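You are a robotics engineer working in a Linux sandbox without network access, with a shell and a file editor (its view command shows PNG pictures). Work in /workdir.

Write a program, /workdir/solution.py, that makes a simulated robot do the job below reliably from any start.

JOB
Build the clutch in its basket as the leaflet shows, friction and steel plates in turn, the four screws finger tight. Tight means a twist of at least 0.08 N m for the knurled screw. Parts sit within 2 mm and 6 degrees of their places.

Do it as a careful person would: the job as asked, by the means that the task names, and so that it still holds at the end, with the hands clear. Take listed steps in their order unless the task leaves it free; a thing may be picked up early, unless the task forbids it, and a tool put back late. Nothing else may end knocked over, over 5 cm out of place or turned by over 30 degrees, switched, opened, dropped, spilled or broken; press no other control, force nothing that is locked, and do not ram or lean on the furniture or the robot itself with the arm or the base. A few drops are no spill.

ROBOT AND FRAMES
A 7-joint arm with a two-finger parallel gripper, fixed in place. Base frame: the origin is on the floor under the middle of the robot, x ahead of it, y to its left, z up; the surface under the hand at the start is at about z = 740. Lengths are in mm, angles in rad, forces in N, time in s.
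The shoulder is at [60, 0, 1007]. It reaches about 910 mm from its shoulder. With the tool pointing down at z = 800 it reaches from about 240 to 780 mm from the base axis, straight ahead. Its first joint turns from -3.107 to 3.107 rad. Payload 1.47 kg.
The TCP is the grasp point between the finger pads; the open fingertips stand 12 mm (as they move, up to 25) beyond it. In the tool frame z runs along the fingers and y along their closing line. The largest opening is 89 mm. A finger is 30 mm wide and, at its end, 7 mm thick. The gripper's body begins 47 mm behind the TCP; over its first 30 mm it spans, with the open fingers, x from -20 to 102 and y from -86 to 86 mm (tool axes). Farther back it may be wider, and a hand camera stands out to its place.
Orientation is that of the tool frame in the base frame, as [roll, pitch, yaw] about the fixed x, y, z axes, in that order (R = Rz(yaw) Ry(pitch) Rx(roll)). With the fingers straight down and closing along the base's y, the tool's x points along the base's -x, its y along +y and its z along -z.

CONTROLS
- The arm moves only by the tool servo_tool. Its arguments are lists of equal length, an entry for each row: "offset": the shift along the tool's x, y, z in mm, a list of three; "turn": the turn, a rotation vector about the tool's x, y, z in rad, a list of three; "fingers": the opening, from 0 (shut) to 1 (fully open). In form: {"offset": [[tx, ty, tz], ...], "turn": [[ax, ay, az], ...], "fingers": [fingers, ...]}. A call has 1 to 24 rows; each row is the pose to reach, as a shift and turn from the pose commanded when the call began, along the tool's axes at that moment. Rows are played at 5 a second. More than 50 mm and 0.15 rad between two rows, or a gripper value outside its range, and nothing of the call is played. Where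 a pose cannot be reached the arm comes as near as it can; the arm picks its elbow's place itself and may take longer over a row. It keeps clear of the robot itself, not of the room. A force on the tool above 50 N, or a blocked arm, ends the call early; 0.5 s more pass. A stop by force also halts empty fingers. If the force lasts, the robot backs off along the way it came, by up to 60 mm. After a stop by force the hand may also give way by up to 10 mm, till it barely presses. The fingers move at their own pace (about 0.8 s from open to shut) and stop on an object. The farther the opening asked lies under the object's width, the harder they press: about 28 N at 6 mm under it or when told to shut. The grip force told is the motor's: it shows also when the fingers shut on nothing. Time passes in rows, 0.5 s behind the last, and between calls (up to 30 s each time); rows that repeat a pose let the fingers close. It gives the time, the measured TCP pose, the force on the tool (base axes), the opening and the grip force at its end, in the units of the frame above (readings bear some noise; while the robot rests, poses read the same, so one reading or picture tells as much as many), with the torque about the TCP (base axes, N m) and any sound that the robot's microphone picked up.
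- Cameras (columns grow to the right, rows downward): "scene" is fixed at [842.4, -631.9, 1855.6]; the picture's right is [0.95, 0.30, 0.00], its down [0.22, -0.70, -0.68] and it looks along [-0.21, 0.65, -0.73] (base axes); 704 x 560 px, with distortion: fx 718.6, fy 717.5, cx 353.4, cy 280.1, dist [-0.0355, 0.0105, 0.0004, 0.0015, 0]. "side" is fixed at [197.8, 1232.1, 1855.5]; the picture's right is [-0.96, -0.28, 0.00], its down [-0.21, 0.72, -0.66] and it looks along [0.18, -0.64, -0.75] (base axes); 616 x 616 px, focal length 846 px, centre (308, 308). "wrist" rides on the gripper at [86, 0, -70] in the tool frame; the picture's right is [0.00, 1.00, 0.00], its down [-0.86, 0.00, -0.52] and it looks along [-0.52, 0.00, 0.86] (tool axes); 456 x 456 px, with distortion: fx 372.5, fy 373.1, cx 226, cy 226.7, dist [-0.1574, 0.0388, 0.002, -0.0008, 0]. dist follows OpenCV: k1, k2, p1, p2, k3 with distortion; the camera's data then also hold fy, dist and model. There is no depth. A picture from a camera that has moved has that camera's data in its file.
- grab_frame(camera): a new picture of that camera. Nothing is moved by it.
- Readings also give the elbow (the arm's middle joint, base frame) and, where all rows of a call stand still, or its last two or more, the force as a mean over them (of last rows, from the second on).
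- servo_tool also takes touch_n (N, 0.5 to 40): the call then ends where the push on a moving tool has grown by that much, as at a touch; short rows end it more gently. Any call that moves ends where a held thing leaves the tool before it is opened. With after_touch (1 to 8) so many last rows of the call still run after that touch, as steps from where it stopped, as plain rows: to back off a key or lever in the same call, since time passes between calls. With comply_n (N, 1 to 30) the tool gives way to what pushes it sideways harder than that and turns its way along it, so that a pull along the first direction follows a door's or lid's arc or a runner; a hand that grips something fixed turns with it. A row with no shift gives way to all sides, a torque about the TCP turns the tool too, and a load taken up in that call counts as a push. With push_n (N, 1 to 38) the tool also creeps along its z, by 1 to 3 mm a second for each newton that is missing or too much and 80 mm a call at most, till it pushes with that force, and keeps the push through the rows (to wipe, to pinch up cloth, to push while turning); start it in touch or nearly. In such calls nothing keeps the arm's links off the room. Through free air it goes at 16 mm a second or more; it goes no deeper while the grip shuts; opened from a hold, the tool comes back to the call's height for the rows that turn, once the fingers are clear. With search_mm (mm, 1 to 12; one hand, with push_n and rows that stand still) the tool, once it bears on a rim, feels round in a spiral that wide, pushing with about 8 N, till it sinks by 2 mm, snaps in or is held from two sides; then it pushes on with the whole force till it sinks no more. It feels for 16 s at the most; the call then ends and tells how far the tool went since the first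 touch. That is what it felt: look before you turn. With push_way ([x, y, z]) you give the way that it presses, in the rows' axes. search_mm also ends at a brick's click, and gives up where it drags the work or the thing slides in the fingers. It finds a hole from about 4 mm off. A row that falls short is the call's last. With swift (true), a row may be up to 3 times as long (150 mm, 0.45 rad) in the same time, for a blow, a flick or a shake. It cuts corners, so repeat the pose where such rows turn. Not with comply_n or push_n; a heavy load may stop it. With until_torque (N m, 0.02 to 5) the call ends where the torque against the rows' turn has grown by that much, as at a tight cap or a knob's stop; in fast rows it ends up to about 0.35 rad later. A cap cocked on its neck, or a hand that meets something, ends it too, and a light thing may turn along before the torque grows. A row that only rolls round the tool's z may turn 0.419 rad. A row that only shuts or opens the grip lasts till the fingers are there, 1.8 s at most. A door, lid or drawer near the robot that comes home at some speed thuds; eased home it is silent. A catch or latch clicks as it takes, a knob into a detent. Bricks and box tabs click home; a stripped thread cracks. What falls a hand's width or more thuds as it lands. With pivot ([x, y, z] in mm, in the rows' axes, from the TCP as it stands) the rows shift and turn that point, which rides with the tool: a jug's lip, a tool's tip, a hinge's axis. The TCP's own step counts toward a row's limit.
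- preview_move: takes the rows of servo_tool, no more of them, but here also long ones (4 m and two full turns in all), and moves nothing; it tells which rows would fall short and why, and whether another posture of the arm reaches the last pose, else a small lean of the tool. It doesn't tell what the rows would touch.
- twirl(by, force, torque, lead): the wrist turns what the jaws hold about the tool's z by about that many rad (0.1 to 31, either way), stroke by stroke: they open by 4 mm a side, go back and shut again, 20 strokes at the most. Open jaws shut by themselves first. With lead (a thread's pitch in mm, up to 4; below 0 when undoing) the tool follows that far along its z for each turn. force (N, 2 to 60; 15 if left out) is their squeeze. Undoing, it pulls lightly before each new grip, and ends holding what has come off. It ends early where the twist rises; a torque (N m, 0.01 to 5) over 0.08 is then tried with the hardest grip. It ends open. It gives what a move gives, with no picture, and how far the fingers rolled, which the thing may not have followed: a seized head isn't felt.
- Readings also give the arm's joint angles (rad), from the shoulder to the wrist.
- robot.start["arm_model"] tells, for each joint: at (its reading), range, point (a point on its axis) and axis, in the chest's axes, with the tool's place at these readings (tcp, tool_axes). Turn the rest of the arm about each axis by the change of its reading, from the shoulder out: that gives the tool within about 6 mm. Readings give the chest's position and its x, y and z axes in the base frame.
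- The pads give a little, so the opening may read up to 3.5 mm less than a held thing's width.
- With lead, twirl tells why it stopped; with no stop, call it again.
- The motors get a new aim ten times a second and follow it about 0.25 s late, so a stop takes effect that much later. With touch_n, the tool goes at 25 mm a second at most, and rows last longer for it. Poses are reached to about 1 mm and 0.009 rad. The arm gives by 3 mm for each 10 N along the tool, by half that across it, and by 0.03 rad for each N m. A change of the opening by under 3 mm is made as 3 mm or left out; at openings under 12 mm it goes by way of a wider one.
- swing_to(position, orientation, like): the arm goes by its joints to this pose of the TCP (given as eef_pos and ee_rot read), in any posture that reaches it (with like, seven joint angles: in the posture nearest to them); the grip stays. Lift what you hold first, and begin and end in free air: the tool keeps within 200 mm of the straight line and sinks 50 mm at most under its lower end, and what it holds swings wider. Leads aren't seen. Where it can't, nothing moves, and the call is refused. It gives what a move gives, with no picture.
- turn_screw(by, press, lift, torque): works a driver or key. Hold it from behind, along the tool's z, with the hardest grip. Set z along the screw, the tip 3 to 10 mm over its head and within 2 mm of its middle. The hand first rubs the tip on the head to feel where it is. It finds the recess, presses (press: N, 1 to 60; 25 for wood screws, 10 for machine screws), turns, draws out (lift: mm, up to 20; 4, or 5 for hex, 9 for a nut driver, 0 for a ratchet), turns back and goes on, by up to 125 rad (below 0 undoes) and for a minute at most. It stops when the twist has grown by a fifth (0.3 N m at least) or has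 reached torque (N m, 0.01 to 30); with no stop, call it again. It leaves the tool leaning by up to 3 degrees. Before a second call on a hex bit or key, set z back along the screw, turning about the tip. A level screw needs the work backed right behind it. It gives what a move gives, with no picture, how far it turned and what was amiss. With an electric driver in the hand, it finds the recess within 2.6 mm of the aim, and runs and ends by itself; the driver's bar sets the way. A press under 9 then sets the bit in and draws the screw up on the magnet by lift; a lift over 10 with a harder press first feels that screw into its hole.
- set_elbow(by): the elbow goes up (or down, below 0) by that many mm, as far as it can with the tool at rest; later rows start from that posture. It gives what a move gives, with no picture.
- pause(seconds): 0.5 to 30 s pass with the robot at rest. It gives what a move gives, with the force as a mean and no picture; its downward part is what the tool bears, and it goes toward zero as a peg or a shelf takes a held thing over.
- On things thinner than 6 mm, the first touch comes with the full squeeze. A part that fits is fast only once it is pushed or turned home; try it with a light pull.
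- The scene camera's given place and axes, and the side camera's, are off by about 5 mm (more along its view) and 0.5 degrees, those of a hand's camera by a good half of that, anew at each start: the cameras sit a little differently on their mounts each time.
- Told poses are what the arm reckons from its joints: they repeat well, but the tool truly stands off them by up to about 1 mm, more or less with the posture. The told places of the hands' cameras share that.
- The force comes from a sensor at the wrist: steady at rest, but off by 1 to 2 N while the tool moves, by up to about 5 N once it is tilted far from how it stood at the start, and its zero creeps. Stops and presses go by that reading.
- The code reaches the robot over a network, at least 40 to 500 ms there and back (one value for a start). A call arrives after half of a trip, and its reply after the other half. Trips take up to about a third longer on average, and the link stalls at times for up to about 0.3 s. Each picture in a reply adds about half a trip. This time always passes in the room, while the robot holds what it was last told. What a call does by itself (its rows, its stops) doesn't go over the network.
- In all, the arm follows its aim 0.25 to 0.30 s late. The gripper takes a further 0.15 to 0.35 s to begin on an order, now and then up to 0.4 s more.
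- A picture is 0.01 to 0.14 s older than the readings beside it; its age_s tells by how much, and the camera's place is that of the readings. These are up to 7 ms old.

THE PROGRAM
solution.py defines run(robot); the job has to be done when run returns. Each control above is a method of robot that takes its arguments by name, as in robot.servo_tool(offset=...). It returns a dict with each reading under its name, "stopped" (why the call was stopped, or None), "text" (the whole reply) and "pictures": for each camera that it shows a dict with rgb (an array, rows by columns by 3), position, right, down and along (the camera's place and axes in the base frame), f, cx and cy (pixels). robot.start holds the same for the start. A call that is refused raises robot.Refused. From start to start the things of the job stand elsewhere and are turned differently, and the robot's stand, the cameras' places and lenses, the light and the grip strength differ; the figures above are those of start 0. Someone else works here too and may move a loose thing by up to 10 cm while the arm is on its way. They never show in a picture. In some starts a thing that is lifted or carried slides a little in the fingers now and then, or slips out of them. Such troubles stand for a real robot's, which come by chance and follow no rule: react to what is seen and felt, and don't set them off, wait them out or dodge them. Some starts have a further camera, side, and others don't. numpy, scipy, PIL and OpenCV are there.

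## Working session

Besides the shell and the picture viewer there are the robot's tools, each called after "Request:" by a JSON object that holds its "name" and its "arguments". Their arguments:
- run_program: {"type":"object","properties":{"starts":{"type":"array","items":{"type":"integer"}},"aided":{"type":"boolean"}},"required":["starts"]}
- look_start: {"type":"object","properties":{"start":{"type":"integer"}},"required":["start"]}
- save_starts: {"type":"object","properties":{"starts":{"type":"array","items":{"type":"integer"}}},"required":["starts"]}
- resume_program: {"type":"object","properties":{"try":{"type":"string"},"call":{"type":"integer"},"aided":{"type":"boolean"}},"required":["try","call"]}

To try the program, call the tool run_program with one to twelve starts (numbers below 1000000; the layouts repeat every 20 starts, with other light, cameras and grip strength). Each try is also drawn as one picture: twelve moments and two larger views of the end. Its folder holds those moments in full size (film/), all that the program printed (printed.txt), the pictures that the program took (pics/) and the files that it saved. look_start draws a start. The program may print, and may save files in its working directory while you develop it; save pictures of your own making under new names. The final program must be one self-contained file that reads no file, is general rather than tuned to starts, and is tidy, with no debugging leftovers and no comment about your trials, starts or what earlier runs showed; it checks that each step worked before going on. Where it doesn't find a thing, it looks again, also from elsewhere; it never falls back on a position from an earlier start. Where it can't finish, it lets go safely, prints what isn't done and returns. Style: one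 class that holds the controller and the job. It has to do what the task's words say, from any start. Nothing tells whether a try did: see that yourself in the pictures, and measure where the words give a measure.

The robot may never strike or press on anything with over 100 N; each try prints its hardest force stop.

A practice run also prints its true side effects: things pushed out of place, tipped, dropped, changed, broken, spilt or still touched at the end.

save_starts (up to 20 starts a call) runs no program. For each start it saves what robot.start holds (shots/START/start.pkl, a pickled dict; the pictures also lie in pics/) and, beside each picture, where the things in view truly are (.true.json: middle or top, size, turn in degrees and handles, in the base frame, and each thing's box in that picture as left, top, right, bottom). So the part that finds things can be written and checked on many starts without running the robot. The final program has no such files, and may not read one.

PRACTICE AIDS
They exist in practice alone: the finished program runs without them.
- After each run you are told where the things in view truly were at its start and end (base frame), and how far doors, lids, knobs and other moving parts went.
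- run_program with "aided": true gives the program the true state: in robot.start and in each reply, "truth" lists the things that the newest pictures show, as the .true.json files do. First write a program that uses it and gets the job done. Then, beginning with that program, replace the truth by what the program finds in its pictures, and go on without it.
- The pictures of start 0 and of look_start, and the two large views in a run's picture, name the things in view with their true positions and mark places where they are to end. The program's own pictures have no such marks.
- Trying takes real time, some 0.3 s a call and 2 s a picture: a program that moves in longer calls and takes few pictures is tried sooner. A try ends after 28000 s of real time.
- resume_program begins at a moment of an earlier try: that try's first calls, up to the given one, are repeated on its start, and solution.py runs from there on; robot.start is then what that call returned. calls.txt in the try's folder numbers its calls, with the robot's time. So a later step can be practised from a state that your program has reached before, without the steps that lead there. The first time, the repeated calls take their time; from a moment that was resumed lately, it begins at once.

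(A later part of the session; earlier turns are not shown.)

```bash
cd /workdir; sed -n 520,790p src/i_job.py
```

```text
        self.held = Thing(name=part.name, place=-grip.axes.T @ grip.place - short * axes[2], axes=grip.axes.T,
                          grip=grip, stops=[], source=Thing(place=self.place, axes=self.axes))
        self.strike(part)
        self.map_out()
        points = np.vstack(part_solids(part)) - self.basket.place
        under_gear = 70.5 - np.hypot(*points[points[:, 2] < 32, :2].T).min(initial=99)
        if under_gear > 0:
            self.move(self.place + 2 * UP + under_gear * unit((part.place - self.basket.place) * [1, 1, 0]), step=3)
        self.move(self.place + 8 * UP, step=4)
        self.rise(17)
        return True

    def check_hold(self, view):
        """Measures how the part sits in the fingers; tells whether it is still there."""
        held = self.held
        found = refit_held(view, self.in_hand(view), [-UP, -view.tool @ held.source.axes[2]])
        log('   hold', view.tool.T @ (found.place - view.place) - held.place, np.degrees(turn_between(np.eye(3), view.tool.T @ found.axes @ held.axes.T)).round(1), round(float(found.match), 2), self.gap); log_part(self, '   held', found)  #D
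        if found.match > 0.35:
            held.place, held.axes = view.tool.T @ (found.place - view.place), view.tool.T @ found.axes
        return found.match > 0.42 if held.grip.inside else self.gap > held.grip.width - 3.5

    def recover(self):
        """Looks for a part that has left the fingers, first where the arm noticed it; it will be taken next."""
        held = self.held
        last = (held.stops or [held.source.place])[0]
        log('   LOST at', last)  #D
        if held.grip.inside:
            self.put_back()
            self.loose.pop()
        self.held = None
        self.grip(held.grip.free)
        known = list(self.loose)
        self.look_about(last)
        if self.missing(held.name) > 0:
            self.look_inside(held.name)
        for part in self.loose:
            if not any(part is other for other in known):
                part.failures = -1

    def put(self, plan):
        """Carries the held part to its goal and lets it go there; tells whether it got that far."""
        goal, put = plan.goal, plan.put
        arrived = self.travel(self.above(put.place + put.lift * UP, put.axes, 12), put.axes)
        for attempt in range(3):
            view = self.look()
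            if not self.check_hold(view):
                self.recover()
                return False
            if not arrived:
                self.put_back()
                return False
            if goal.final:
                self.register(view)
            axes = put.pose @ self.held.axes.T
            depth = put.lift + 0.3 if put.lift or not (self.held.name == "screw" or not goal.final) else -1.0
            place, axes = self.told(view, goal.place + depth * UP - axes @ self.held.place, axes)
            hover = self.place[2]
            short = self.lower(place, axes, 10)
            log('   put', round(short, 1), self.place - place, self.reply['wrist_force'], (self.reply['stopped'] or '')[:60])  #D
            if short > 2.5 and goal.final and not plan.grip.inside:
                self.play(np.zeros((2, 3)), np.zeros((2, 3)), push_n=8, search_mm=3, push_way=(-self.axes[2]).tolist())
                short = self.place[2] - place[2]
                log('   searched', round(short, 1), self.place - place, self.reply['stopped'])  #D
            if short < 2.5 or attempt == 2 and (plan.grip.inside or not goal.final):
                self.let_go()
                return True
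            self.move(np.r_[self.place[:2], hover], step=10)
        self.put_back()
        return False

    def put_back(self):
        """Sets the held part down where it was taken, or else on what lies under it."""
        source = self.held.source
        if self.travel(self.above(source.place, source.axes, 20), source.axes):
            self.lower(source.place, source.axes, 10)
        else:
            self.creep(np.r_[self.place[:2], self.table], self.axes, 6)
        self.let_go()

    def let_go(self):
        part, grip = self.in_hand(Thing(place=self.place, tool=self.axes)), self.held.grip
        self.held, part.match, part.failures = None, 0.5, 0
        self.grip(grip.release)
        self.loose.append(part)
        self.map_out()
        self.move(self.place + 8 * UP, step=4)
        self.rise(10)

    def carry(self, part, plan):
        """Carries out a plan; a pose that fails is shunned from then on."""
        log_plan(plan)  #D
        if not self.pick(part, plan):
            self.shunned.append(plan.pick)
        elif not self.put(plan):
            self.shunned.append(plan.put)
        else:
            return True
        return False

    def make_room(self, part):
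        """Moves away the nearest rod that keeps the fingers from a part."""
        distance = lambda other: np.linalg.norm((other.place - part.place)[:2])
        for rough in sorted((other for other in self.loose if other.name in ROD and other is not part), key=distance):
            if distance(rough) > 70:
                return
            other = self.measure(rough)
            plan = other and self.plan(other)
            if plan and self.carry(other, plan):
                return

    def inspect(self, seat):
        """The part at a seat, if close pictures show it there."""
        name, (edges, colour) = seat.name, SEATS[seat.name][2:]
        views = self.study_basket(seat.place, 2)
        outline = FLAT[name].outline if name in FLAT else CROWNS[name]
        fit = fit_outline(views, outline, seat.place, seat.axes, height=0.1)
        offset, shown = fit.place - seat.place, colour_share(views, FLAT[name], fit.place) if name in FLAT else 1
        good = fit.match > edges and shown > colour and np.linalg.norm(offset[:2]) < 1.8 and -2.5 < offset[2] < 1.4
        log('   inspect' if good else '   NOT SEATED', offset, round(float(fit.match), 2), round(float(shown), 2)); log_part(self, '   seat', Thing(name=name, **vars(fit)))  #D
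        return Thing(name=name, place=np.r_[fit.place[:2], seat.place[2]], axes=fit.axes) if good else None

    def settle(self, seat):
        """Nudges a plate that hangs on the hub or the basket's wall, so that its teeth drop in."""
        for side in (0.8, -0.8):
            axes = tool_axes(bearing(seat.place) + side, 0)
            place = np.r_[seat.place[:2], self.table + 73.5 + tip_length(86)]
            if self.travel(place + 45 * UP, axes):
                self.grip(86)
                place, axes = self.told(self.register(self.look()), place, axes)
                if self.lower(place, axes, 12) > 0.5:
                    rolls = np.array([1, 2, 1, 0, -1, -2, -1, 0])[:, None] * [0, 0, 0.05]
                    self.play(np.zeros((8, 3)) + [0, 0, 0.7], rolls, touch_n=10)
                self.rise(40)

    def install(self, name):
        """Builds in the next part of a kind, by way of the table where one grip cannot do it."""
        doubts, self.shunned = 0, []
        for attempt in range(20):
            checkpoint(self, name)  #D
            part, seat = self.locate(name), self.seat_for(name)
            part.failures += 1
            if doubts > 1 or np.linalg.norm((part.place - seat.place) * ([0.3, 0.3, 0] if name in PLATES else 1)) > 3:
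                doubts, leeway = 0, np.clip(0.6 * (attempt - 1), 0, 2.4)
                plan = self.plan(part, seat, leeway)
                if not plan:
                    log('   NO PLAN')  #D
                    if part.failures > 1:
                        self.make_room(part)
                    if part.failures > 3:
                        self.strike(part)
                    continue
                if not self.carry(part, plan):
                    continue
                part = self.loose[-1]
                part.failures = -1
                if not plan.goal.final:
                    self.shunned.append(plan.put)
                    continue
            built = self.inspect(seat)
            if not built and name in PLATES:
                self.settle(seat)
                built = self.inspect(seat)
            if built:
                self.strike(part)
                self.built.append(built)
                self.map_out()
                return built
            doubts += 1
        raise RuntimeError(f"the {name} could not be built in")

    # ------------------------------------------------------------ the screws

    def reach_screw(self, screw, yaw, tips):
        """Brings the open fingers down around a screw's head, their tips that high; gives the stop reached."""
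        axes = tool_axes(yaw, 0)
        place = np.r_[screw.place[:2], self.table + tips + tip_length(16)]
        if not self.travel(self.above(place, axes, 30), axes):
            return None
        self.grip(24)
        place, axes = self.told(self.register(self.look()), place, axes)
        short = self.lower(place, axes, 10)
        log('   at screw', round(short, 1))  #D
        return Thing(place=place, axes=axes, joints=self.joints) if short < 1.5 else None

    def roll(self, angle, opening, **options):
        """Sets the fingers, then rolls the hand about its axis and follows the thread."""
        count = int(abs(angle) / 0.41) + 1
        angles = np.r_[0, 0, np.arange(1, count + 1) / count][:, None] * [0, 0, angle]
        self.opening = opening
        return self.play(angles * PITCH / (2 * np.pi), angles, **options)

    def stroke(self, start, angle):
        """Turns the screw between the fingers and takes the open hand back; tells whether it ran freely."""
        free = self.roll(angle, 11, until_torque=0.08)
        self.roll(start.joints[6] - self.joints[6], 24)
        self.move(start.place, start.axes)
        return free

    def run_down(self, screw):
        """Spins a screw most of the way in, in long strokes that pass over the pin."""
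        if start := self.reach_screw(screw, bearing(screw.place) + 2.75, 97.5):
            for _ in range(5):
                if not self.stroke(start, 5.5):
                    break
            log('   ran down', _, self.place)  #D
        self.rise(20)

    def tighten(self, screw):
        """Turns a screw on in short strokes beside the pin; tells whether the twist was reached."""
        outward = screw.place - self.basket.place
        yaw = bearing(screw.place) + wrap(np.arctan2(outward[1], outward[0]) - bearing(screw.place), np.pi)
        reached = False
        if start := self.reach_screw(screw, yaw + 0.6, 92.5):
            for _ in range(40):
                if not self.stroke(start, 1.2):
                    self.note(self.robot.twirl(by=1.0, force=30, torque=TIGHT, lead=PITCH))
                    reached = "rose to the torque" in (self.reply["stopped"] or "")
                    log('   twirl', _, reached, self.reply['text'][self.reply['text'].find('fingers rolled'):][:34].replace('\n', ' '), self.place - start.place)  #D
                    self.grip(24)
                    if reached:
                        break
                    self.move(start.place, start.axes)
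        self.rise(20)
        return reached

    def fasten(self, screw):
        """Turns a screw in until it is both home and tight."""
        home = Thing(name="screw", place=np.r_[screw.place[:2], self.table + SCREW_HOME], axes=screw.axes)
        checkpoint(self, 'fasten')  #D
        self.run_down(screw)
        for _ in range(4):
            if self.tighten(screw) and self.inspect(home):
                screw.place, self.tight = home.place, self.tight + 1
                return self.map_out()
        raise RuntimeError("a screw could not be made tight")

    # ------------------------------------------------------------ the whole

    def build(self):
        if not self.basket:  #D
         self.find_basket()  #D1
         self.feel_height()  #D1
         self.survey()  #D1
         if self.missing(*SEATS):  #D1
             self.survey()  #D1
        if self.built and self.built[-1].name == 'screw' and self.built[-1].place[2] > self.table + 92: self.fasten(self.built[-1])  #D
        for name in ORDER[len(self.built):]:
            part = self.install(name)
            if name == "screw":
                self.fasten(part)

    def run(self):
        try:
            self.build()
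            print("The clutch is built and its four screws are tight.")
        except (RuntimeError, self.robot.Refused) as trouble:
            print(f"Not finished: {trouble}. Not built in: {', '.join(ORDER[len(self.built):]) or 'nothing'}. "
                  f"Screws not tight: {4 - self.tight}.")
            if self.held:
                self.put_back()
        if self.terrain:
            self.rise(80)


def run(robot):
    ClutchBuilder(robot).run()
```

```bash
cd /workdir; cat src/a_head.py src/b_arm.py src/c_view.py src/d_edges.py
```

```text
"""Builds a multi-plate clutch in its basket, guided by the wrist camera and the force sensor."""
from types import SimpleNamespace as Thing

import cv2
import numpy as np
from scipy.optimize import least_squares
from scipy.spatial.transform import Rotation

rad = np.radians
UP = np.array([0.0, 0.0, 1.0])
FULL_GAP = 88.8
SIDE = 500
SHOULDER = np.array([60.0, 0.0, 1007.0])
MAST = np.array([-108.0, 172.0])
CAMERA_AT = np.array([86.0, 0.0, -70.0])
CAMERA_AXES = np.array([[0.0, -0.8554, -0.518], [1.0, 0.0, 0.0], [0.0, -0.518, 0.8554]])


# ---------------------------------------------------------------- geometry

def unit(v):
    v = np.asarray(v, float)
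    return v / np.maximum(np.linalg.norm(v, axis=-1, keepdims=True), 1e-12)


def wrap(angle, period=2 * np.pi):
    return (angle + period / 2) % period - period / 2


def heading(yaw):
    return np.array([np.cos(yaw), np.sin(yaw), 0.0])


def about_z(angle):
    c, s = np.cos(angle), np.sin(angle)
    return np.array([[c, -s, 0.0], [s, c, 0.0], [0.0, 0.0, 1.0]])


def turned(vector):
    return cv2.Rodrigues(np.asarray(vector, float))[0]


def turn_between(a, b):
    """Rotation vector, in the axes of a, that leads from orientation a to b."""
    return Rotation.from_matrix(a.T @ b).as_rotvec()


def angles_of(axes):
    """Roll, pitch and yaw of an orientation."""
    yaw = np.arctan2(axes[1, 0], axes[0, 0])
    rest = about_z(-yaw) @ axes
    return [float(np.arctan2(-rest[1, 2], rest[1, 1])), float(np.arctan2(-rest[2, 0], rest[0, 0])), float(yaw)]


def tool_axes(yaw, tilt):
    """Tool with a level closing line, its camera side towards yaw and raised by tilt."""
    c, s = np.cos(tilt), np.sin(tilt)
    return about_z(yaw) @ np.array([[c, 0.0, s], [0.0, -1.0, 0.0], [s, 0.0, -c]])


def yaw_and_tilt(axes):
    yaw = np.arctan2(axes[0, 1], -axes[1, 1])
    return yaw, np.arctan2(axes[2, 0], -axes[2, 2])


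def bearing(point):
    return np.arctan2(point[1] - SHOULDER[1], point[0] - SHOULDER[0])


def reach(point):
    return np.hypot(point[0] - SHOULDER[0], point[1] - SHOULDER[1])


def tip_length(gap):
    """How far the fingertips stand beyond the TCP at an opening."""
    return np.sqrt(55.0 ** 2 - (gap / 2 - 8.935) ** 2) - 30.04


# ---------------------------------------------------------------- the arm

def arm_from(start):
    model, chest = start["arm_model"], np.array(start["chest position"], float)
    return Thing(at=np.array(model["at"]), range=np.array(model["range"]),
                 point=np.array(model["point"]) + chest, axis=unit(model["axis"]),
                 tcp=np.array(model["tcp"]) + chest, axes=np.array(model["tool_axes"]).T)


def forward(arm, joints):
    """TCP, tool axes, and each joint's point and axis."""
    turn, shift = np.eye(3), np.zeros(3)
    points, axes = np.zeros((7, 3)), np.zeros((7, 3))
    for i in range(7):
        points[i], axes[i] = turn @ arm.point[i] + shift, turn @ arm.axis[i]
        turn = turn @ turned(arm.axis[i] * (joints[i] - arm.at[i]))
        shift = points[i] - turn @ arm.point[i]
    return turn @ arm.tcp + shift, turn @ arm.axes, points, axes


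def solve_arm(arm, place, axes, aside):
    """Joint angles for a pose, with the elbow up and that far to the right; None if there is no room to spare."""
    facing, swivel = bearing(place - 200 * axes[:, 2]), 1.2 if aside else 0.0
    right = heading(facing - np.pi / 2)
    joints = np.array([facing - swivel, 0.3, swivel, 1.7, 0, 1.4, -wrap(yaw_and_tilt(axes)[0] - facing)])
    for _ in range(40):
        tcp, now, points, hinges = forward(arm, joints)
        elbow_miss, elbow_rates = -joints[2], np.eye(7)[2]
        if aside:
            elbow_miss = (aside - (points[3] - SHOULDER) @ right) / 300
            elbow_rates = np.r_[np.cross(hinges[:3], points[3] - points[:3]) @ right / 300, np.zeros(4)]
        miss = np.r_[(place - tcp) / 300, cv2.Rodrigues(axes @ now.T)[0].ravel(), elbow_miss]
        if np.abs(miss).max() < 1e-3:
            within = (joints > arm.range[:, 0] + 0.1) & (joints < arm.range[:, 1] - 0.1)
            stretch = np.linalg.norm(points[5] - SHOULDER)
            return joints if within.all() and stretch < 643 and points[5, 2] > 830 else None
        rates = np.c_[np.cross(hinges, tcp - points) / 300, hinges, elbow_rates].T
        step = np.linalg.solve(rates.T @ rates + 1e-4 * np.eye(7), rates.T @ miss)
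        joints += step / max(1.0, np.abs(step).max() / 0.3)
    return None


def mast_room(arm, joints):
    """How near the forearm and the hand come to the mast on the robot's platform."""
    tcp, axes, points, _ = forward(arm, joints)
    chain = np.array([points[3], points[5], points[6], tcp, tcp + axes @ [60, 0, -80]])
    return np.linalg.norm(np.linspace(chain[:-1], chain[1:], 12)[..., :2] - MAST, axis=-1).min()


def posture(arm, place, axes):
    """Joint angles that reach a pose clear of the mast, or None."""
    for aside in (0, 100, 180) if np.linalg.norm(place - 247 * axes[:, 2] - SHOULDER) < 730 else ():
        joints = solve_arm(arm, place, axes, aside)
        if joints is None or mast_room(arm, joints) > 112:
            return joints
    return None

def hand_boxes(gap):
    """The gripper as boxes (x, y and z ranges) in the tool frame, the finger plates first."""
    g, tip = gap / 2, tip_length(gap)
    half = [(-15, 15, g, g + 7, tip - 42, tip),
            (-8, 8, g + 7, g + 12.5, tip - 42, tip - 13),
            (-13, 13, g, g + 19, tip - 55, tip - 37),
            (-13, 13, 0, g + 34, tip - 72, tip - 49),
            (-20, 20, 0, g + 42, -90, -50),
            (-38, 38, 0, 52, -150, -95),
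            (20, 108, 0, 16, -104, -62),
            (-58, -20, 0, 24, -124, -83)]
    return np.array([box for x0, x1, y0, y1, z0, z1 in half
                     for box in ((x0, x1, y0, y1, z0, z1), (x0, x1, -y1, -y0, z0, z1))], float)


# ---------------------------------------------------------------- pictures

def make_view(picture, place, gap, mount):
    """A wrist picture without its distortion, with the told pose of the tool that took it."""
    focal, middle = picture["f"], (SIDE - 1) / 2
    lens = np.array([[focal, 0, picture["cx"]], [0, picture.get("fy", focal), picture["cy"]], [0, 0, 1]])
    pinhole = np.array([[focal, 0, middle], [0, focal, middle], [0, 0, 1]])
    u, v = cv2.initUndistortRectifyMap(lens, np.array(picture.get("dist", [0.0] * 5), float), None,
                                       pinhole, (SIDE, SIDE), cv2.CV_32FC1)
    raw = np.asarray(picture["rgb"], np.float32)
    rgb = cv2.remap(raw, u, v, cv2.INTER_CUBIC, borderMode=cv2.BORDER_REPLICATE).clip(0, 255)
    left, _, right = np.linalg.svd(np.column_stack([picture["right"], picture["down"], picture["along"]]))
    tool = left @ right @ CAMERA_AXES.T
    view = Thing(rgb=rgb.round().astype(np.uint8), tone=np.sqrt(blur(rgb, 0.6) + 10), pinhole=pinhole,
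                 tool=tool, place=place)
    set_mount(view, mount)
    hand = np.zeros((SIDE, SIDE), np.uint8)
    for box in hand_boxes(gap)[:8]:
        corners = np.stack(np.meshgrid(box[:2], box[2:4], box[4:]), -1).reshape(-1, 3)
        outline = cv2.convexHull(project(view, view.place + corners @ tool.T).round().astype(np.int32))
        cv2.fillConvexPoly(hand, outline, 1)
    inside = (u > 1) & (v > 1) & (u < raw.shape[1] - 2) & (v < raw.shape[0] - 2)
    view.seen = (inside & (grow(hand, 3) == 0)).astype(np.float32)
    view.field = edge_field(view.tone) * view.seen[..., None]
    return view


def set_mount(view, mount):
    """Places the camera by its measured shift (mm) and turn (mrad) on the gripper."""
    view.eye = view.place + view.tool @ (CAMERA_AT + mount[:3])
    view.axes = view.tool @ turned(mount[3:] / 1000) @ CAMERA_AXES


def blur(image, sigma):
    return cv2.GaussianBlur(image, (0, 0), sigma)


def disc(radius):
    span = np.arange(-int(radius), int(radius) + 1)
    return (np.hypot(span[:, None], span) <= radius + 0.01).astype(np.uint8)


def grow(image, radius):
    return cv2.dilate(image, disc(radius))


def shrink(image, radius):
    return cv2.erode(image, disc(radius))


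def ramp(value, low, high):
    return np.clip((value - low) / (high - low), 0, 1)


def project(view, points):
    local = (np.asarray(points, float) - view.eye) @ view.axes
    return local[..., :2] / np.maximum(local[..., 2:], 5.0) * view.pinhole[0, 0] + view.pinhole[:2, 2]


def rays(view, pixels):
    flat = (np.asarray(pixels, float) - view.pinhole[:2, 2]) / view.pinhole[0, 0]
    return unit(flat @ view.axes[:, :2].T + view.axes[:, 2])


def sample(image, pixels):
    flat = np.asarray(pixels, np.float32).reshape(-1, 2)
    padded = np.resize(flat, (-(-len(flat) // 256), 256, 2))
    values = cv2.remap(image, padded, None, cv2.INTER_LINEAR).reshape(-1, *image.shape[2:])
    return values[:len(flat)].reshape(np.shape(pixels)[:-1] + image.shape[2:])


def make_chart(centre, half, step):
    """A square grid in the base's x (columns) and y (rows)."""
    count = 2 * int(half / step) + 1
    return Thing(corner=np.array(centre[:2], float) - (count - 1) / 2 * step, step=step, size=(count, count))


def chart_points(chart):
    span = chart.step * np.arange(chart.size[0], dtype=np.float32)
    return np.stack(np.meshgrid(*(span + np.float32(first) for first in chart.corner)), -1)


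def chart_cells(chart, points):
    return (np.asarray(points)[..., :2] - chart.corner) / chart.step


def cell_of(chart, points):
    """Row and column of the chart's cell nearest to each point."""
    cells = np.rint(chart_cells(chart, points)).astype(int).clip(0, chart.size[0] - 1)
    return cells[..., 1], cells[..., 0]


def flatten(view, image, chart, z):
    """The picture as it would be if all it shows lay at height z."""
    corner = np.r_[chart.corner, z] - view.eye
    warp = view.pinhole @ view.axes.T @ np.array([[chart.step, 0, 0], [0, chart.step, 0], corner]).T
    return cv2.warpPerspective(image, warp, chart.size, flags=cv2.INTER_LINEAR | cv2.WARP_INVERSE_MAP)


def mosaic(views, name, chart, z):
    """Mean over the views of one of their maps, laid on the level z; 0 where nothing is seen."""
    total = sum(flatten(v, v.maps[name] * v.seen, chart, z) for v in views) / 255
    return total / np.maximum(sum(flatten(v, v.seen, chart, z) for v in views), 0.5)


# ---------------------------------------------------------------- outlines
# An outline is an array of edge points with their directions: x, y, z, dx, dy, dz.

def arc(radius, z, count=48, middle=0.0, span=2 * np.pi):
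    a = middle + ((np.arange(count) + 0.5) / count - 0.5) * span
    return np.column_stack([radius * np.cos(a), radius * np.sin(a), z + 0 * a, -np.sin(a), np.cos(a), 0 * a])


def segment(start, end, count):
    start, end = np.array(start, float), np.array(end, float)
    share = (np.arange(count)[:, None] + 0.5) / count
    return np.hstack([start + share * (end - start), np.tile(unit(end - start), (count, 1))])


def rectangle(half_x, half_y, z, spacing):
    corners = [(half_x, half_y, z), (-half_x, half_y, z), (-half_x, -half_y, z), (half_x, -half_y, z)]
    return np.vstack([segment(a, b, int(np.ceil(np.linalg.norm(np.subtract(a, b)) / spacing)))
                      for a, b in zip(corners, corners[1:] + corners[:1])])


def moved(outline, shift=(0, 0, 0), yaw=0.0):
    return carried(outline, shift, about_z(yaw))


def carried(outline, place, axes):
    """An outline at a pose, or at each of several."""
    turn = np.swapaxes(axes, -1, -2)
    return np.concatenate([outline[:, :3] @ turn + np.asarray(place)[..., None, :], outline[:, 3:] @ turn], -1)


def around(outline, count, first=0.0):
    return np.vstack([moved(outline, yaw=first + 2 * np.pi * k / count) for k in range(count)])


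def toothed(root, tip, width, z, count):
    """A rim of radius root with teeth that reach to radius tip, the first along x."""
    pitch = 2 * np.pi / count
    flanks = [segment((np.sqrt(root ** 2 - y * y), y, z), (np.sqrt(tip ** 2 - y * y), y, z), 2)
              for y in (width / 2, -width / 2)]
    between = arc(root, z, 4, pitch / 2, pitch - (width + 2) / root)
    return around(np.vstack([arc(tip, z, 3, 0, (width - 1) / tip), between] + flanks), count)


def edge_field(tone):
    """Doubled edge directions, of length near 1 on clear edges and near 0 on plain faces."""
    gx, gy = cv2.Sobel(tone, -1, 1, 0, scale=0.125), cv2.Sobel(tone, -1, 0, 1, scale=0.125)
    xx, yy, xy = (np.einsum("ijk,ijk->ij", a, b) for a, b in ((gx, gx), (gy, gy), (gx, gy)))
    field = np.dstack([xx - yy, 2 * xy])
    return field / (np.linalg.norm(field, axis=2, keepdims=True) + 0.06)


def in_picture(view, outline):
    """Pixels and image normals of an outline."""
    pixels = project(view, outline[..., :3])
    along = unit(project(view, outline[..., :3] + 0.1 * outline[..., 3:]) - pixels)
    return pixels, along[..., ::-1] * [1, -1]


def doubled(normal):
    return np.stack([normal[..., 0] ** 2 - normal[..., 1] ** 2, 2 * normal[..., 0] * normal[..., 1]], -1)


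def agreement(view, outline, shift=0.0):
    """For each point, how well the picture has an edge of the right direction there (-1 to 1)."""
    pixels, normal = in_picture(view, outline)
    return (sample(view.field, pixels + shift) * doubled(normal)).sum(-1)


def match(views, outline):
    """Mean agreement of the outline's visible points."""
    seen = sum(sample(v.seen, project(v, outline[..., :3])).sum(-1) for v in views)
    return sum(agreement(v, outline).sum(-1) for v in views) / np.maximum(seen, 0.6 * outline.shape[-2])


def best_shift(view, outline, pixels):
    span = np.arange(-pixels, pixels + 1)
    shifts = np.stack(np.meshgrid(span, span), -1).reshape(-1, 1, 2)
    return shifts[agreement(view, outline, shifts).sum(1).argmax(), 0]


def edge_hits(view, outline, within, shift=0.0):
    """The strongest edge across each outline point: its pixel, normal and weight."""
    pixels, normal = in_picture(view, outline)
    pixels, steps = pixels + shift, np.arange(-within - 1, within + 1.01, 0.5)
    line = pixels[:, None] + steps[:, None] * normal[:, None]
    profile = sum(sample(view.tone, line + side * normal[:, None, ::-1] * [1, -1]) for side in (-1, 0, 1)) / 3
    slope, steps = np.linalg.norm(profile[:, 2:] - profile[:, :-2], axis=2), steps[1:-1]
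    peaks = (slope[:, 1:-1] > slope[:, :-2]) & (slope[:, 1:-1] >= slope[:, 2:])
    merit = peaks * slope[:, 1:-1] * np.exp(-0.5 * (steps[1:-1] / within) ** 2)
    best, rows = merit.argmax(1) + 1, np.arange(len(pixels))
    before, top, after = (slope[rows, best + k] for k in (-1, 0, 1))
    offset = steps[best] + 0.25 * (before - after) / np.minimum(before - 2 * top + after, -1e-6)
    good = (merit.max(1) > 0.25) & (sample(view.seen, pixels) >= 0.99)
    return pixels + (good * offset)[:, None] * normal, normal, np.sqrt(good * np.minimum(top, 1.5))


def edge_misses(views, outline, hits):
    return np.concatenate([((project(v, outline[:, :3]) - pixels) * normal).sum(1) * weight
                           for v, (pixels, normal, weight) in zip(views, hits)])


def fit_outline(views, outline, place, axes, lean=400.0, height=0.3, spin=0.5, stages=(2.5, 1.5, 1.5)):
    """Refines an outline's pose; lean, height and spin tie it to the one given."""
    change, tie = np.zeros(6), np.array([0.02, 0.02, height, lean, lean, spin])
    posed = lambda c: carried(outline, place + c[:3], turned(c[3:]) @ axes)
    for within in stages:
        hits = [edge_hits(view, posed(change), within) for view in views]
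        change = least_squares(lambda c: np.r_[soft(edge_misses(views, posed(c), hits)), c * tie], change,
                               x_scale=[1, 1, 1, 0.02, 0.02, 0.02], max_nfev=8).x
    return Thing(place=place + change[:3], axes=turned(change[3:]) @ axes, match=match(views, posed(change)))


def soft(misses):
    """Misses as they count in a fit that heeds stray ones little."""
    return misses / (1 + (misses / 0.5) ** 2) ** 0.25


def ring_map(views, chart, z, radii):
    """At each cell, how well circles of these radii about it, at height z, show in the pictures."""
    field, count = 0.0, 0.0
    for view in views:
        seen = shrink(flatten(view, view.seen, chart, z), 1)
        field = field + edge_field(flatten(view, view.tone, chart, z)) * seen[..., None]
        count = count + seen
    field = field / np.maximum(count, 0.7)[..., None]
    span = np.arange(-int(max(radii) / chart.step) - 2, int(max(radii) / chart.step) + 3)
    distance, angle = np.hypot(span, span[:, None]), np.arctan2(span[:, None], span)
    weight = sum(ramp(abs(distance - r / chart.step), 1, 0) for r in radii)
    kernels = (weight * np.cos(2 * angle) / weight.sum(), weight * np.sin(2 * angle) / weight.sum())
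    return sum(cv2.filter2D(field[..., k].copy(), -1, kernels[k], borderType=cv2.BORDER_CONSTANT)
               for k in (0, 1))


def band_mean(image, chart, inner, outer):
    """Mean of a map over the ring between two radii about each cell."""
    span = np.arange(-int(outer / chart.step), int(outer / chart.step) + 1) * chart.step
    distance = np.hypot(span, span[:, None])
    kernel = ((distance >= inner) & (distance <= outer)).astype(np.float32)
    return cv2.filter2D(image, -1, kernel / kernel.sum(), borderType=cv2.BORDER_CONSTANT)


def peaks_of(score, chart, least, apart, most):
    """Places and values of the highest peaks of a map."""
    score, found = score.copy(), []
    while len(found) < most and score.max() > least:
        row, column = np.unravel_index(score.argmax(), score.shape)
        found.append((chart.corner + chart.step * np.array([column, row]), float(score[row, column])))
        cv2.circle(score, (int(column), int(row)), int(apart / chart.step), -1.0, -1)
    return found
```

```bash
cd /workdir; cat src/e_parts.py src/f_bench.py
```

```text
# ---------------------------------------------------------------- the parts' shapes, z from their foot

RIVETS = np.vstack([around(moved(arc(3.75, 45, 16), (42, 0, 0)), 6, rad(30)), arc(4.1, 64.9, 16)])
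WALL = around(np.vstack([arc(r, 76.5, 6, rad(22.5), rad(30)) for r in (58.4, 62.2)]
                        + [segment((58, y, 76.5), (62, y, 76.5), 2) for y in (6.9, -6.9)]), 8)
BASE = np.vstack([rectangle(75, 75, 10, 8), around(moved(arc(6.2, 15, 8), (63, 63, 0)), 4)])
POST_TOPS = around(moved(np.vstack([arc(4.8, 42, 12), arc(3.1, 42, 8)]), (27, 0, 0)), 4, rad(45))
CUPS = around(moved(arc(8.9, 20, 16), (27, 0, 0)), 4, rad(45))


def flat_kind(outline, fold, radius, height, rim, colour, band, foot, count):
    """A flat part: rim is a level and the radii of circles there, band the radii that bear its colour.

    Plain rings (fold 0) are easily mistaken, so they have to match better than toothed parts."""
    return Thing(outline=np.vstack(outline), fold=fold, radius=radius, height=height, rim=rim,
                 colour=colour, band=band, foot=foot, count=count, least=0.45 if fold else 0.58)


FLAT = {
    "washer": flat_kind([arc(18.9, 3, 32), arc(11.1, 3, 24)], 0, 19, 3, (3, (11.1, 18.9)), "brass", (13, 17), 17, 1),
    "hub": flat_kind([arc(56.1, 4), arc(38.9, 24.5), toothed(45.6, 43.1, 9.3, 24.5, 12), POST_TOPS],
                     4, 56.5, 42, (24.5, (38.9, 44.5)), "plain", (8, 50), 0, 1),
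    "friction plate": flat_kind([arc(46.1, 3, 64), toothed(57.3, 62.5, 12.4, 3, 8)],
                                8, 62.5, 3, (3, (46.1, 57.3)), "wood", (49, 55), 16, 4),
    "steel plate": flat_kind([arc(56.5, 2, 64), toothed(46.3, 43.6, 8.6, 2, 12)],
                             12, 56.5, 2, (2, (45.5, 56.5)), "plain", (49, 54), 16, 3),
    "bearing": flat_kind([arc(11.9, 5, 28), arc(5.65, 5, 16)], 0, 12, 5, (5, (5.65, 11.9)), "plain", (7, 10.5), 27, 1),
    "pressure plate": flat_kind([arc(56.3, 20), CUPS, arc(11.7, 30, 16), arc(6.4, 30, 12)],
                                4, 56.5, 30, (20, (56.3,)), "red", (38, 53), 6, 1),
}


def paint(view, grey):
    """Adds maps (0 to 255) of the brightness and the materials to a view; grey is the table's colour."""
    logs = np.log(blur(view.rgb.astype(np.float32), 0.9) + 6) - np.log(grey + 6).astype(np.float32)
    red, blue, light = logs[..., 0] - logs[..., 1], logs[..., 2] - logs[..., 1], logs.mean(2)
    plain = ramp(np.hypot(red, blue), 0.2, 0.1)
    steel = ramp(red + blue, 0.025, 0.08) * ramp(blue, -0.03, 0.01) * ramp(light, 0.1, -0.1)
    dark = ramp(cv2.morphologyEx(light, cv2.MORPH_CLOSE, np.ones((51, 51))) - light, 0.25, 0.5)
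    steel = np.maximum(steel, dark * ramp(red, -0.03, 0.0) * ramp(blue, -0.12, -0.04) * ramp(light, -0.2, -0.4))
    glare = ramp(view.rgb[..., 1].astype(np.float32), 195, 220) * ramp(blue, -0.08, -0.18) * ramp(red, 0.12, 0.06)
    maps = {"light": ramp(light, -2, 2), "plain": plain, "metal": plain * ramp(light, 0.1, 0.3),
            "steel": shrink(grow(blur(steel, 0.7), 4), 4),
            "red": ramp(red, 0.55, 0.8) * ramp(blue, -0.4, -0.25),
            "wood": ramp(red, 0.08, 0.16) * ramp(blue, -0.12, -0.22),
            "brass": np.maximum(ramp(red + blue, -0.25, -0.4) * ramp(red, 0.0, 0.1), glare)}
    view.maps = {name: np.rint(255 * share).astype(np.uint8) for name, share in maps.items()}


def table_grey(view):
    """The commonest colour among the dull ones."""
    rgb = view.rgb[view.seen > 0]
    dull = rgb[(np.ptp(rgb, axis=1) < 0.27 * rgb.max(1)) & (rgb.max(1) > 40)]
    counts, edges = np.histogram(dull.mean(1), np.arange(30, 230, 10))
    level = edges[np.convolve(counts, [1, 2, 1], "same").argmax()] + 5
    return np.median(dull[abs(dull.mean(1) - level) < 15], axis=0)


def spot_basket(view, table):
    """Rough place of the basket: the best round wall of its size with a dark base about it."""
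    chart = make_chart(view.eye + view.axes[:, 2] * (view.eye[2] - table), 450, 1.5)
    bright = band_mean(mosaic([view], "metal", chart, table + 60), chart, 15, 38)
    walls = ring_map([view], chart, table + 76.5, (58.4, 62.2)) * ramp(bright, 0.2, 0.5)
    return [np.r_[place, table] for place, _ in peaks_of(walls, chart, 0.25, 50, 3)]


def calibrate(views, place):
    """Fits the basket's pose and the camera's mount together; returns both and the match."""
    rim = moved(np.vstack([arc(58.4, 76.5), arc(62.2, 76.5), arc(4.1, 64.9, 16)]), place)
    shifts = [best_shift(view, rim, 24) for view in views]
    whole = np.vstack([RIVETS, WALL, BASE])
    yaws = np.arange(0, np.pi, rad(1.5))
    turns = np.array([moved(whole, place, yaw) for yaw in yaws])
    yaw = yaws[sum(agreement(view, turns, shift).sum(1) for view, shift in zip(views, shifts)).argmax()]
    first, tie, results = np.r_[place, yaw, np.zeros(6)], np.r_[0, 0, 0.05, 0, [0.2] * 3, [0.1] * 3], []

    def placed(outline, state):
        for view in views:
            set_mount(view, state[4:])
        return moved(outline, state[:3], state[3])

    for lead, turn in ((RIVETS, 0), (RIVETS, np.pi / 2), (whole, 0)):
        state = first + turn * np.eye(10)[3]
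        for outline, pixels, within in ((lead, 22, 3), (lead, 5, 2), (whole, 0, 3), (whole, 0, 2), (whole, 0, 1.5)):
            now = placed(outline, state)
            hits = [edge_hits(view, now, within, best_shift(view, now, pixels)) for view in views]
            state = least_squares(lambda s: np.r_[edge_misses(views, placed(outline, s), hits), (s - first) * tie],
                                  state, loss="soft_l1", f_scale=0.4, x_scale="jac", max_nfev=20).x
        results.append((state[:4], state[4:], match(views, placed(whole, state))))
    return max(results, key=lambda result: result[2])


# ---------------------------------------------------------------- the bench

def local_grid(chart, half, yaw):
    """Coordinates along and across yaw of the cells of a square kernel."""
    span = np.arange(-int(half / chart.step), int(half / chart.step) + 1) * chart.step
    return span * np.cos(yaw) + span[:, None] * np.sin(yaw), span[:, None] * np.cos(yaw) - span * np.sin(yaw)


def best_turned(image, chart, kernel, half, yaws, least, apart, most, allowed=1.0):
    """Places and yaws at which a kernel, a function of local x and y, answers best."""
    best, turn = np.full(chart.size, -np.inf, np.float32), np.zeros(chart.size)
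    for yaw in yaws:
        weights = kernel(*local_grid(chart, half, yaw)).astype(np.float32)
        score = cv2.filter2D(image, -1, 2 * weights / abs(weights).sum(), borderType=cv2.BORDER_CONSTANT)
        turn[score > best] = yaw
        best = np.maximum(best, score)
    return [(place, turn[cell_of(chart, place)]) for place, _ in peaks_of(best * allowed, chart, least, apart, most)]


def find_blocks(views, basket, facing):
    """The two boards and the two racks, each with its place, yaw, half sizes and height."""
    chart = make_chart(basket, 600, 2.0)
    wood, blocks = mosaic(views, "wood", chart, basket[2] + 10), []
    for half, heights in (((147.5, 131.7), (6,)), ((150, 24), (8, 20))):

        def border(x, y):
            outside = np.maximum(abs(x) - half[0], abs(y) - half[1])
            return -np.clip(outside / 2, -1, 1) * (abs(outside) < 6)

        for place, yaw in best_turned(wood, chart, border, 215, facing + rad(np.arange(-8, 8.1)), 0.5, 150, 2):
            fits = [fit_outline(views, rectangle(*half, height, 12), np.r_[place, basket[2]], about_z(yaw),
                                lean=1e4, height=50, stages=(3, 2)) for height in heights]
            best = int(np.argmax([fit.match for fit in fits]))
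            blocks.append(Thing(place=fits[best].place, axes=fits[best].axes, half=half, height=heights[best]))
    return blocks


def find_leaflet(views, basket, facing):
    """Middle and yaw of the leaflet's foot, a long edge behind the basket with bright paper beyond it."""
    chart = make_chart(basket + 250 * heading(facing), 450, 2.0)
    plain = mosaic(views, "plain", chart, basket[2])
    light, near = 4 * mosaic(views, "light", chart, basket[2]), (plain > 0.7).astype(np.float32)
    contrast = near * np.clip(light - blur(light * near, 5) / (blur(near, 5) + 1e-3), -0.25, 0.25)
    behind = (chart_points(chart) - basket[:2]) @ heading(facing)[:2] > 110
    found = best_turned(contrast, chart, lambda x, y: np.sign(x) * (abs(x) < 6) * (abs(y) < 212), 215,
                        facing + rad(np.arange(-45, 45.1, 1)), 0.12, 50, 1, behind)
    return Thing(place=found[0][0], yaw=found[0][1]) if found else None


# ---------------------------------------------------------------- flat parts

def fit_flat(views, name, place, axes, **ties):
    """Measures a flat part near a pose; its match tells how well it shows."""
    return Thing(name=name, failures=0, **vars(fit_outline(views, FLAT[name].outline, place, axes, **ties)))


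def recognise_flat(views, name, place, axes, lean, stages):
    """Measures a flat part by its rims first, then by its teeth, whichever way they stand."""
    kind = FLAT[name]
    rims = np.vstack([arc(radius, kind.rim[0]) for radius in kind.rim[1]])
    rough = fit_outline(views, rims, place, axes, lean=lean, height=min(lean / 100, 1), stages=stages)
    turns = rough.axes @ [about_z(yaw) for yaw in np.arange(0, 2 * np.pi / (kind.fold or 360), rad(1.5))]
    best = match(views, carried(kind.outline, rough.place, turns)).argmax()
    return fit_flat(views, name, rough.place, turns[best], lean=lean)


def spot_flat(views, name, chart, foot, most, allowed=1.0, purity=1.0):
    """Rough places and scores of level parts of one kind that have their foot at a height."""
    kind = FLAT[name]
    level, radii = kind.rim
    colour = band_mean(mosaic(views, kind.colour, chart, foot + level), chart, *kind.band)
    score = ring_map(views, chart, foot + level, radii) * ramp(colour / purity, 0.3, 0.7) * allowed
    return [(np.r_[place, foot], value) for place, value in peaks_of(score, chart, 0.3, kind.radius, most)]


def find_flat(views, name, chart, feet, most, allowed=1.0):
    """Level parts of one kind within a chart, their foot at one of several heights; the best first."""
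    found = [recognise_flat(views, name, place, np.eye(3), 400, (3, 2))
             for foot in feet for place, _ in spot_flat(views, name, chart, foot, most + 1, allowed)]
    return apart([part for part in found if part.match > FLAT[name].least], FLAT[name].radius)[:most]


def attitudes(spacing):
    """Axes from level to steep, about that angle apart."""
    return [turned(lean * heading(yaw)) for lean in np.arange(0, 0.95, spacing)
            for yaw in np.linspace(0, 2 * np.pi, int(2 * np.pi * np.sin(lean) / spacing) + 1, endpoint=False)]


def find_leaning(views, name, middle, within):
    """Parts of one kind in a box about middle, however they lean; the best first."""
    radius, spots, found = FLAT[name].radius, [], []
    for axes in attitudes(min(10 / radius, 0.3)):
        tipped = [Thing(**{**vars(view), "eye": (view.eye - middle) @ axes, "axes": axes.T @ view.axes})
                  for view in views]
        extent = np.array(within) @ abs(axes)
        chart = make_chart((0, 0), extent[:2].max() + radius, max(radius / 22, 1.2))
        for foot in np.arange(-extent[2], extent[2], 6):
            spots += [(value, middle + axes @ place, axes)
                      for place, value in spot_flat(tipped, name, chart, foot, 3, purity=0.45)
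                      if (abs(axes @ place) < within).all()]
    for _, place, axes in sorted(spots, key=lambda spot: -spot[0]):
        if len(found) < 40 and sum(np.linalg.norm(part.place - place) < 20 for part in found) < 8:
            found.append(recognise_flat(views, name, place, axes, 5, (6, 4, 3, 2)))
    log('   leaning', len(spots), [round(float(p.match), 2) for p in apart(found, 20)[:4]])  #D
    return apart([part for part in found if part.match > FLAT[name].least], 20)


def colour_share(views, kind, place):
    """How much a flat part's own colour shows where it should."""
    points = arc(np.mean(kind.band), kind.rim[0])[:, :3] + place
    return np.mean([sample(view.maps[kind.colour], project(view, points)) for view in views]) / 255


def is_same(find, part):
    """Whether a find is only a known part, or a piece of it."""
    distance = np.linalg.norm((part.place - find.place)[:2])
    if find.name in FLAT:
        return distance < 11 and (part.name in FLAT or FLAT[find.name].radius < 30)
    return distance < (45 if part.name in ("hub", "pressure plate") else 11)


def apart(parts, distance):
    """The best matches, without those that lie on a better one."""
    kept = []
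    for part in sorted(parts, key=lambda part: -part.match):
        if all(np.linalg.norm(part.place[:2] - other.place[:2]) > distance for other in kept):
            kept.append(part)
    return kept
```

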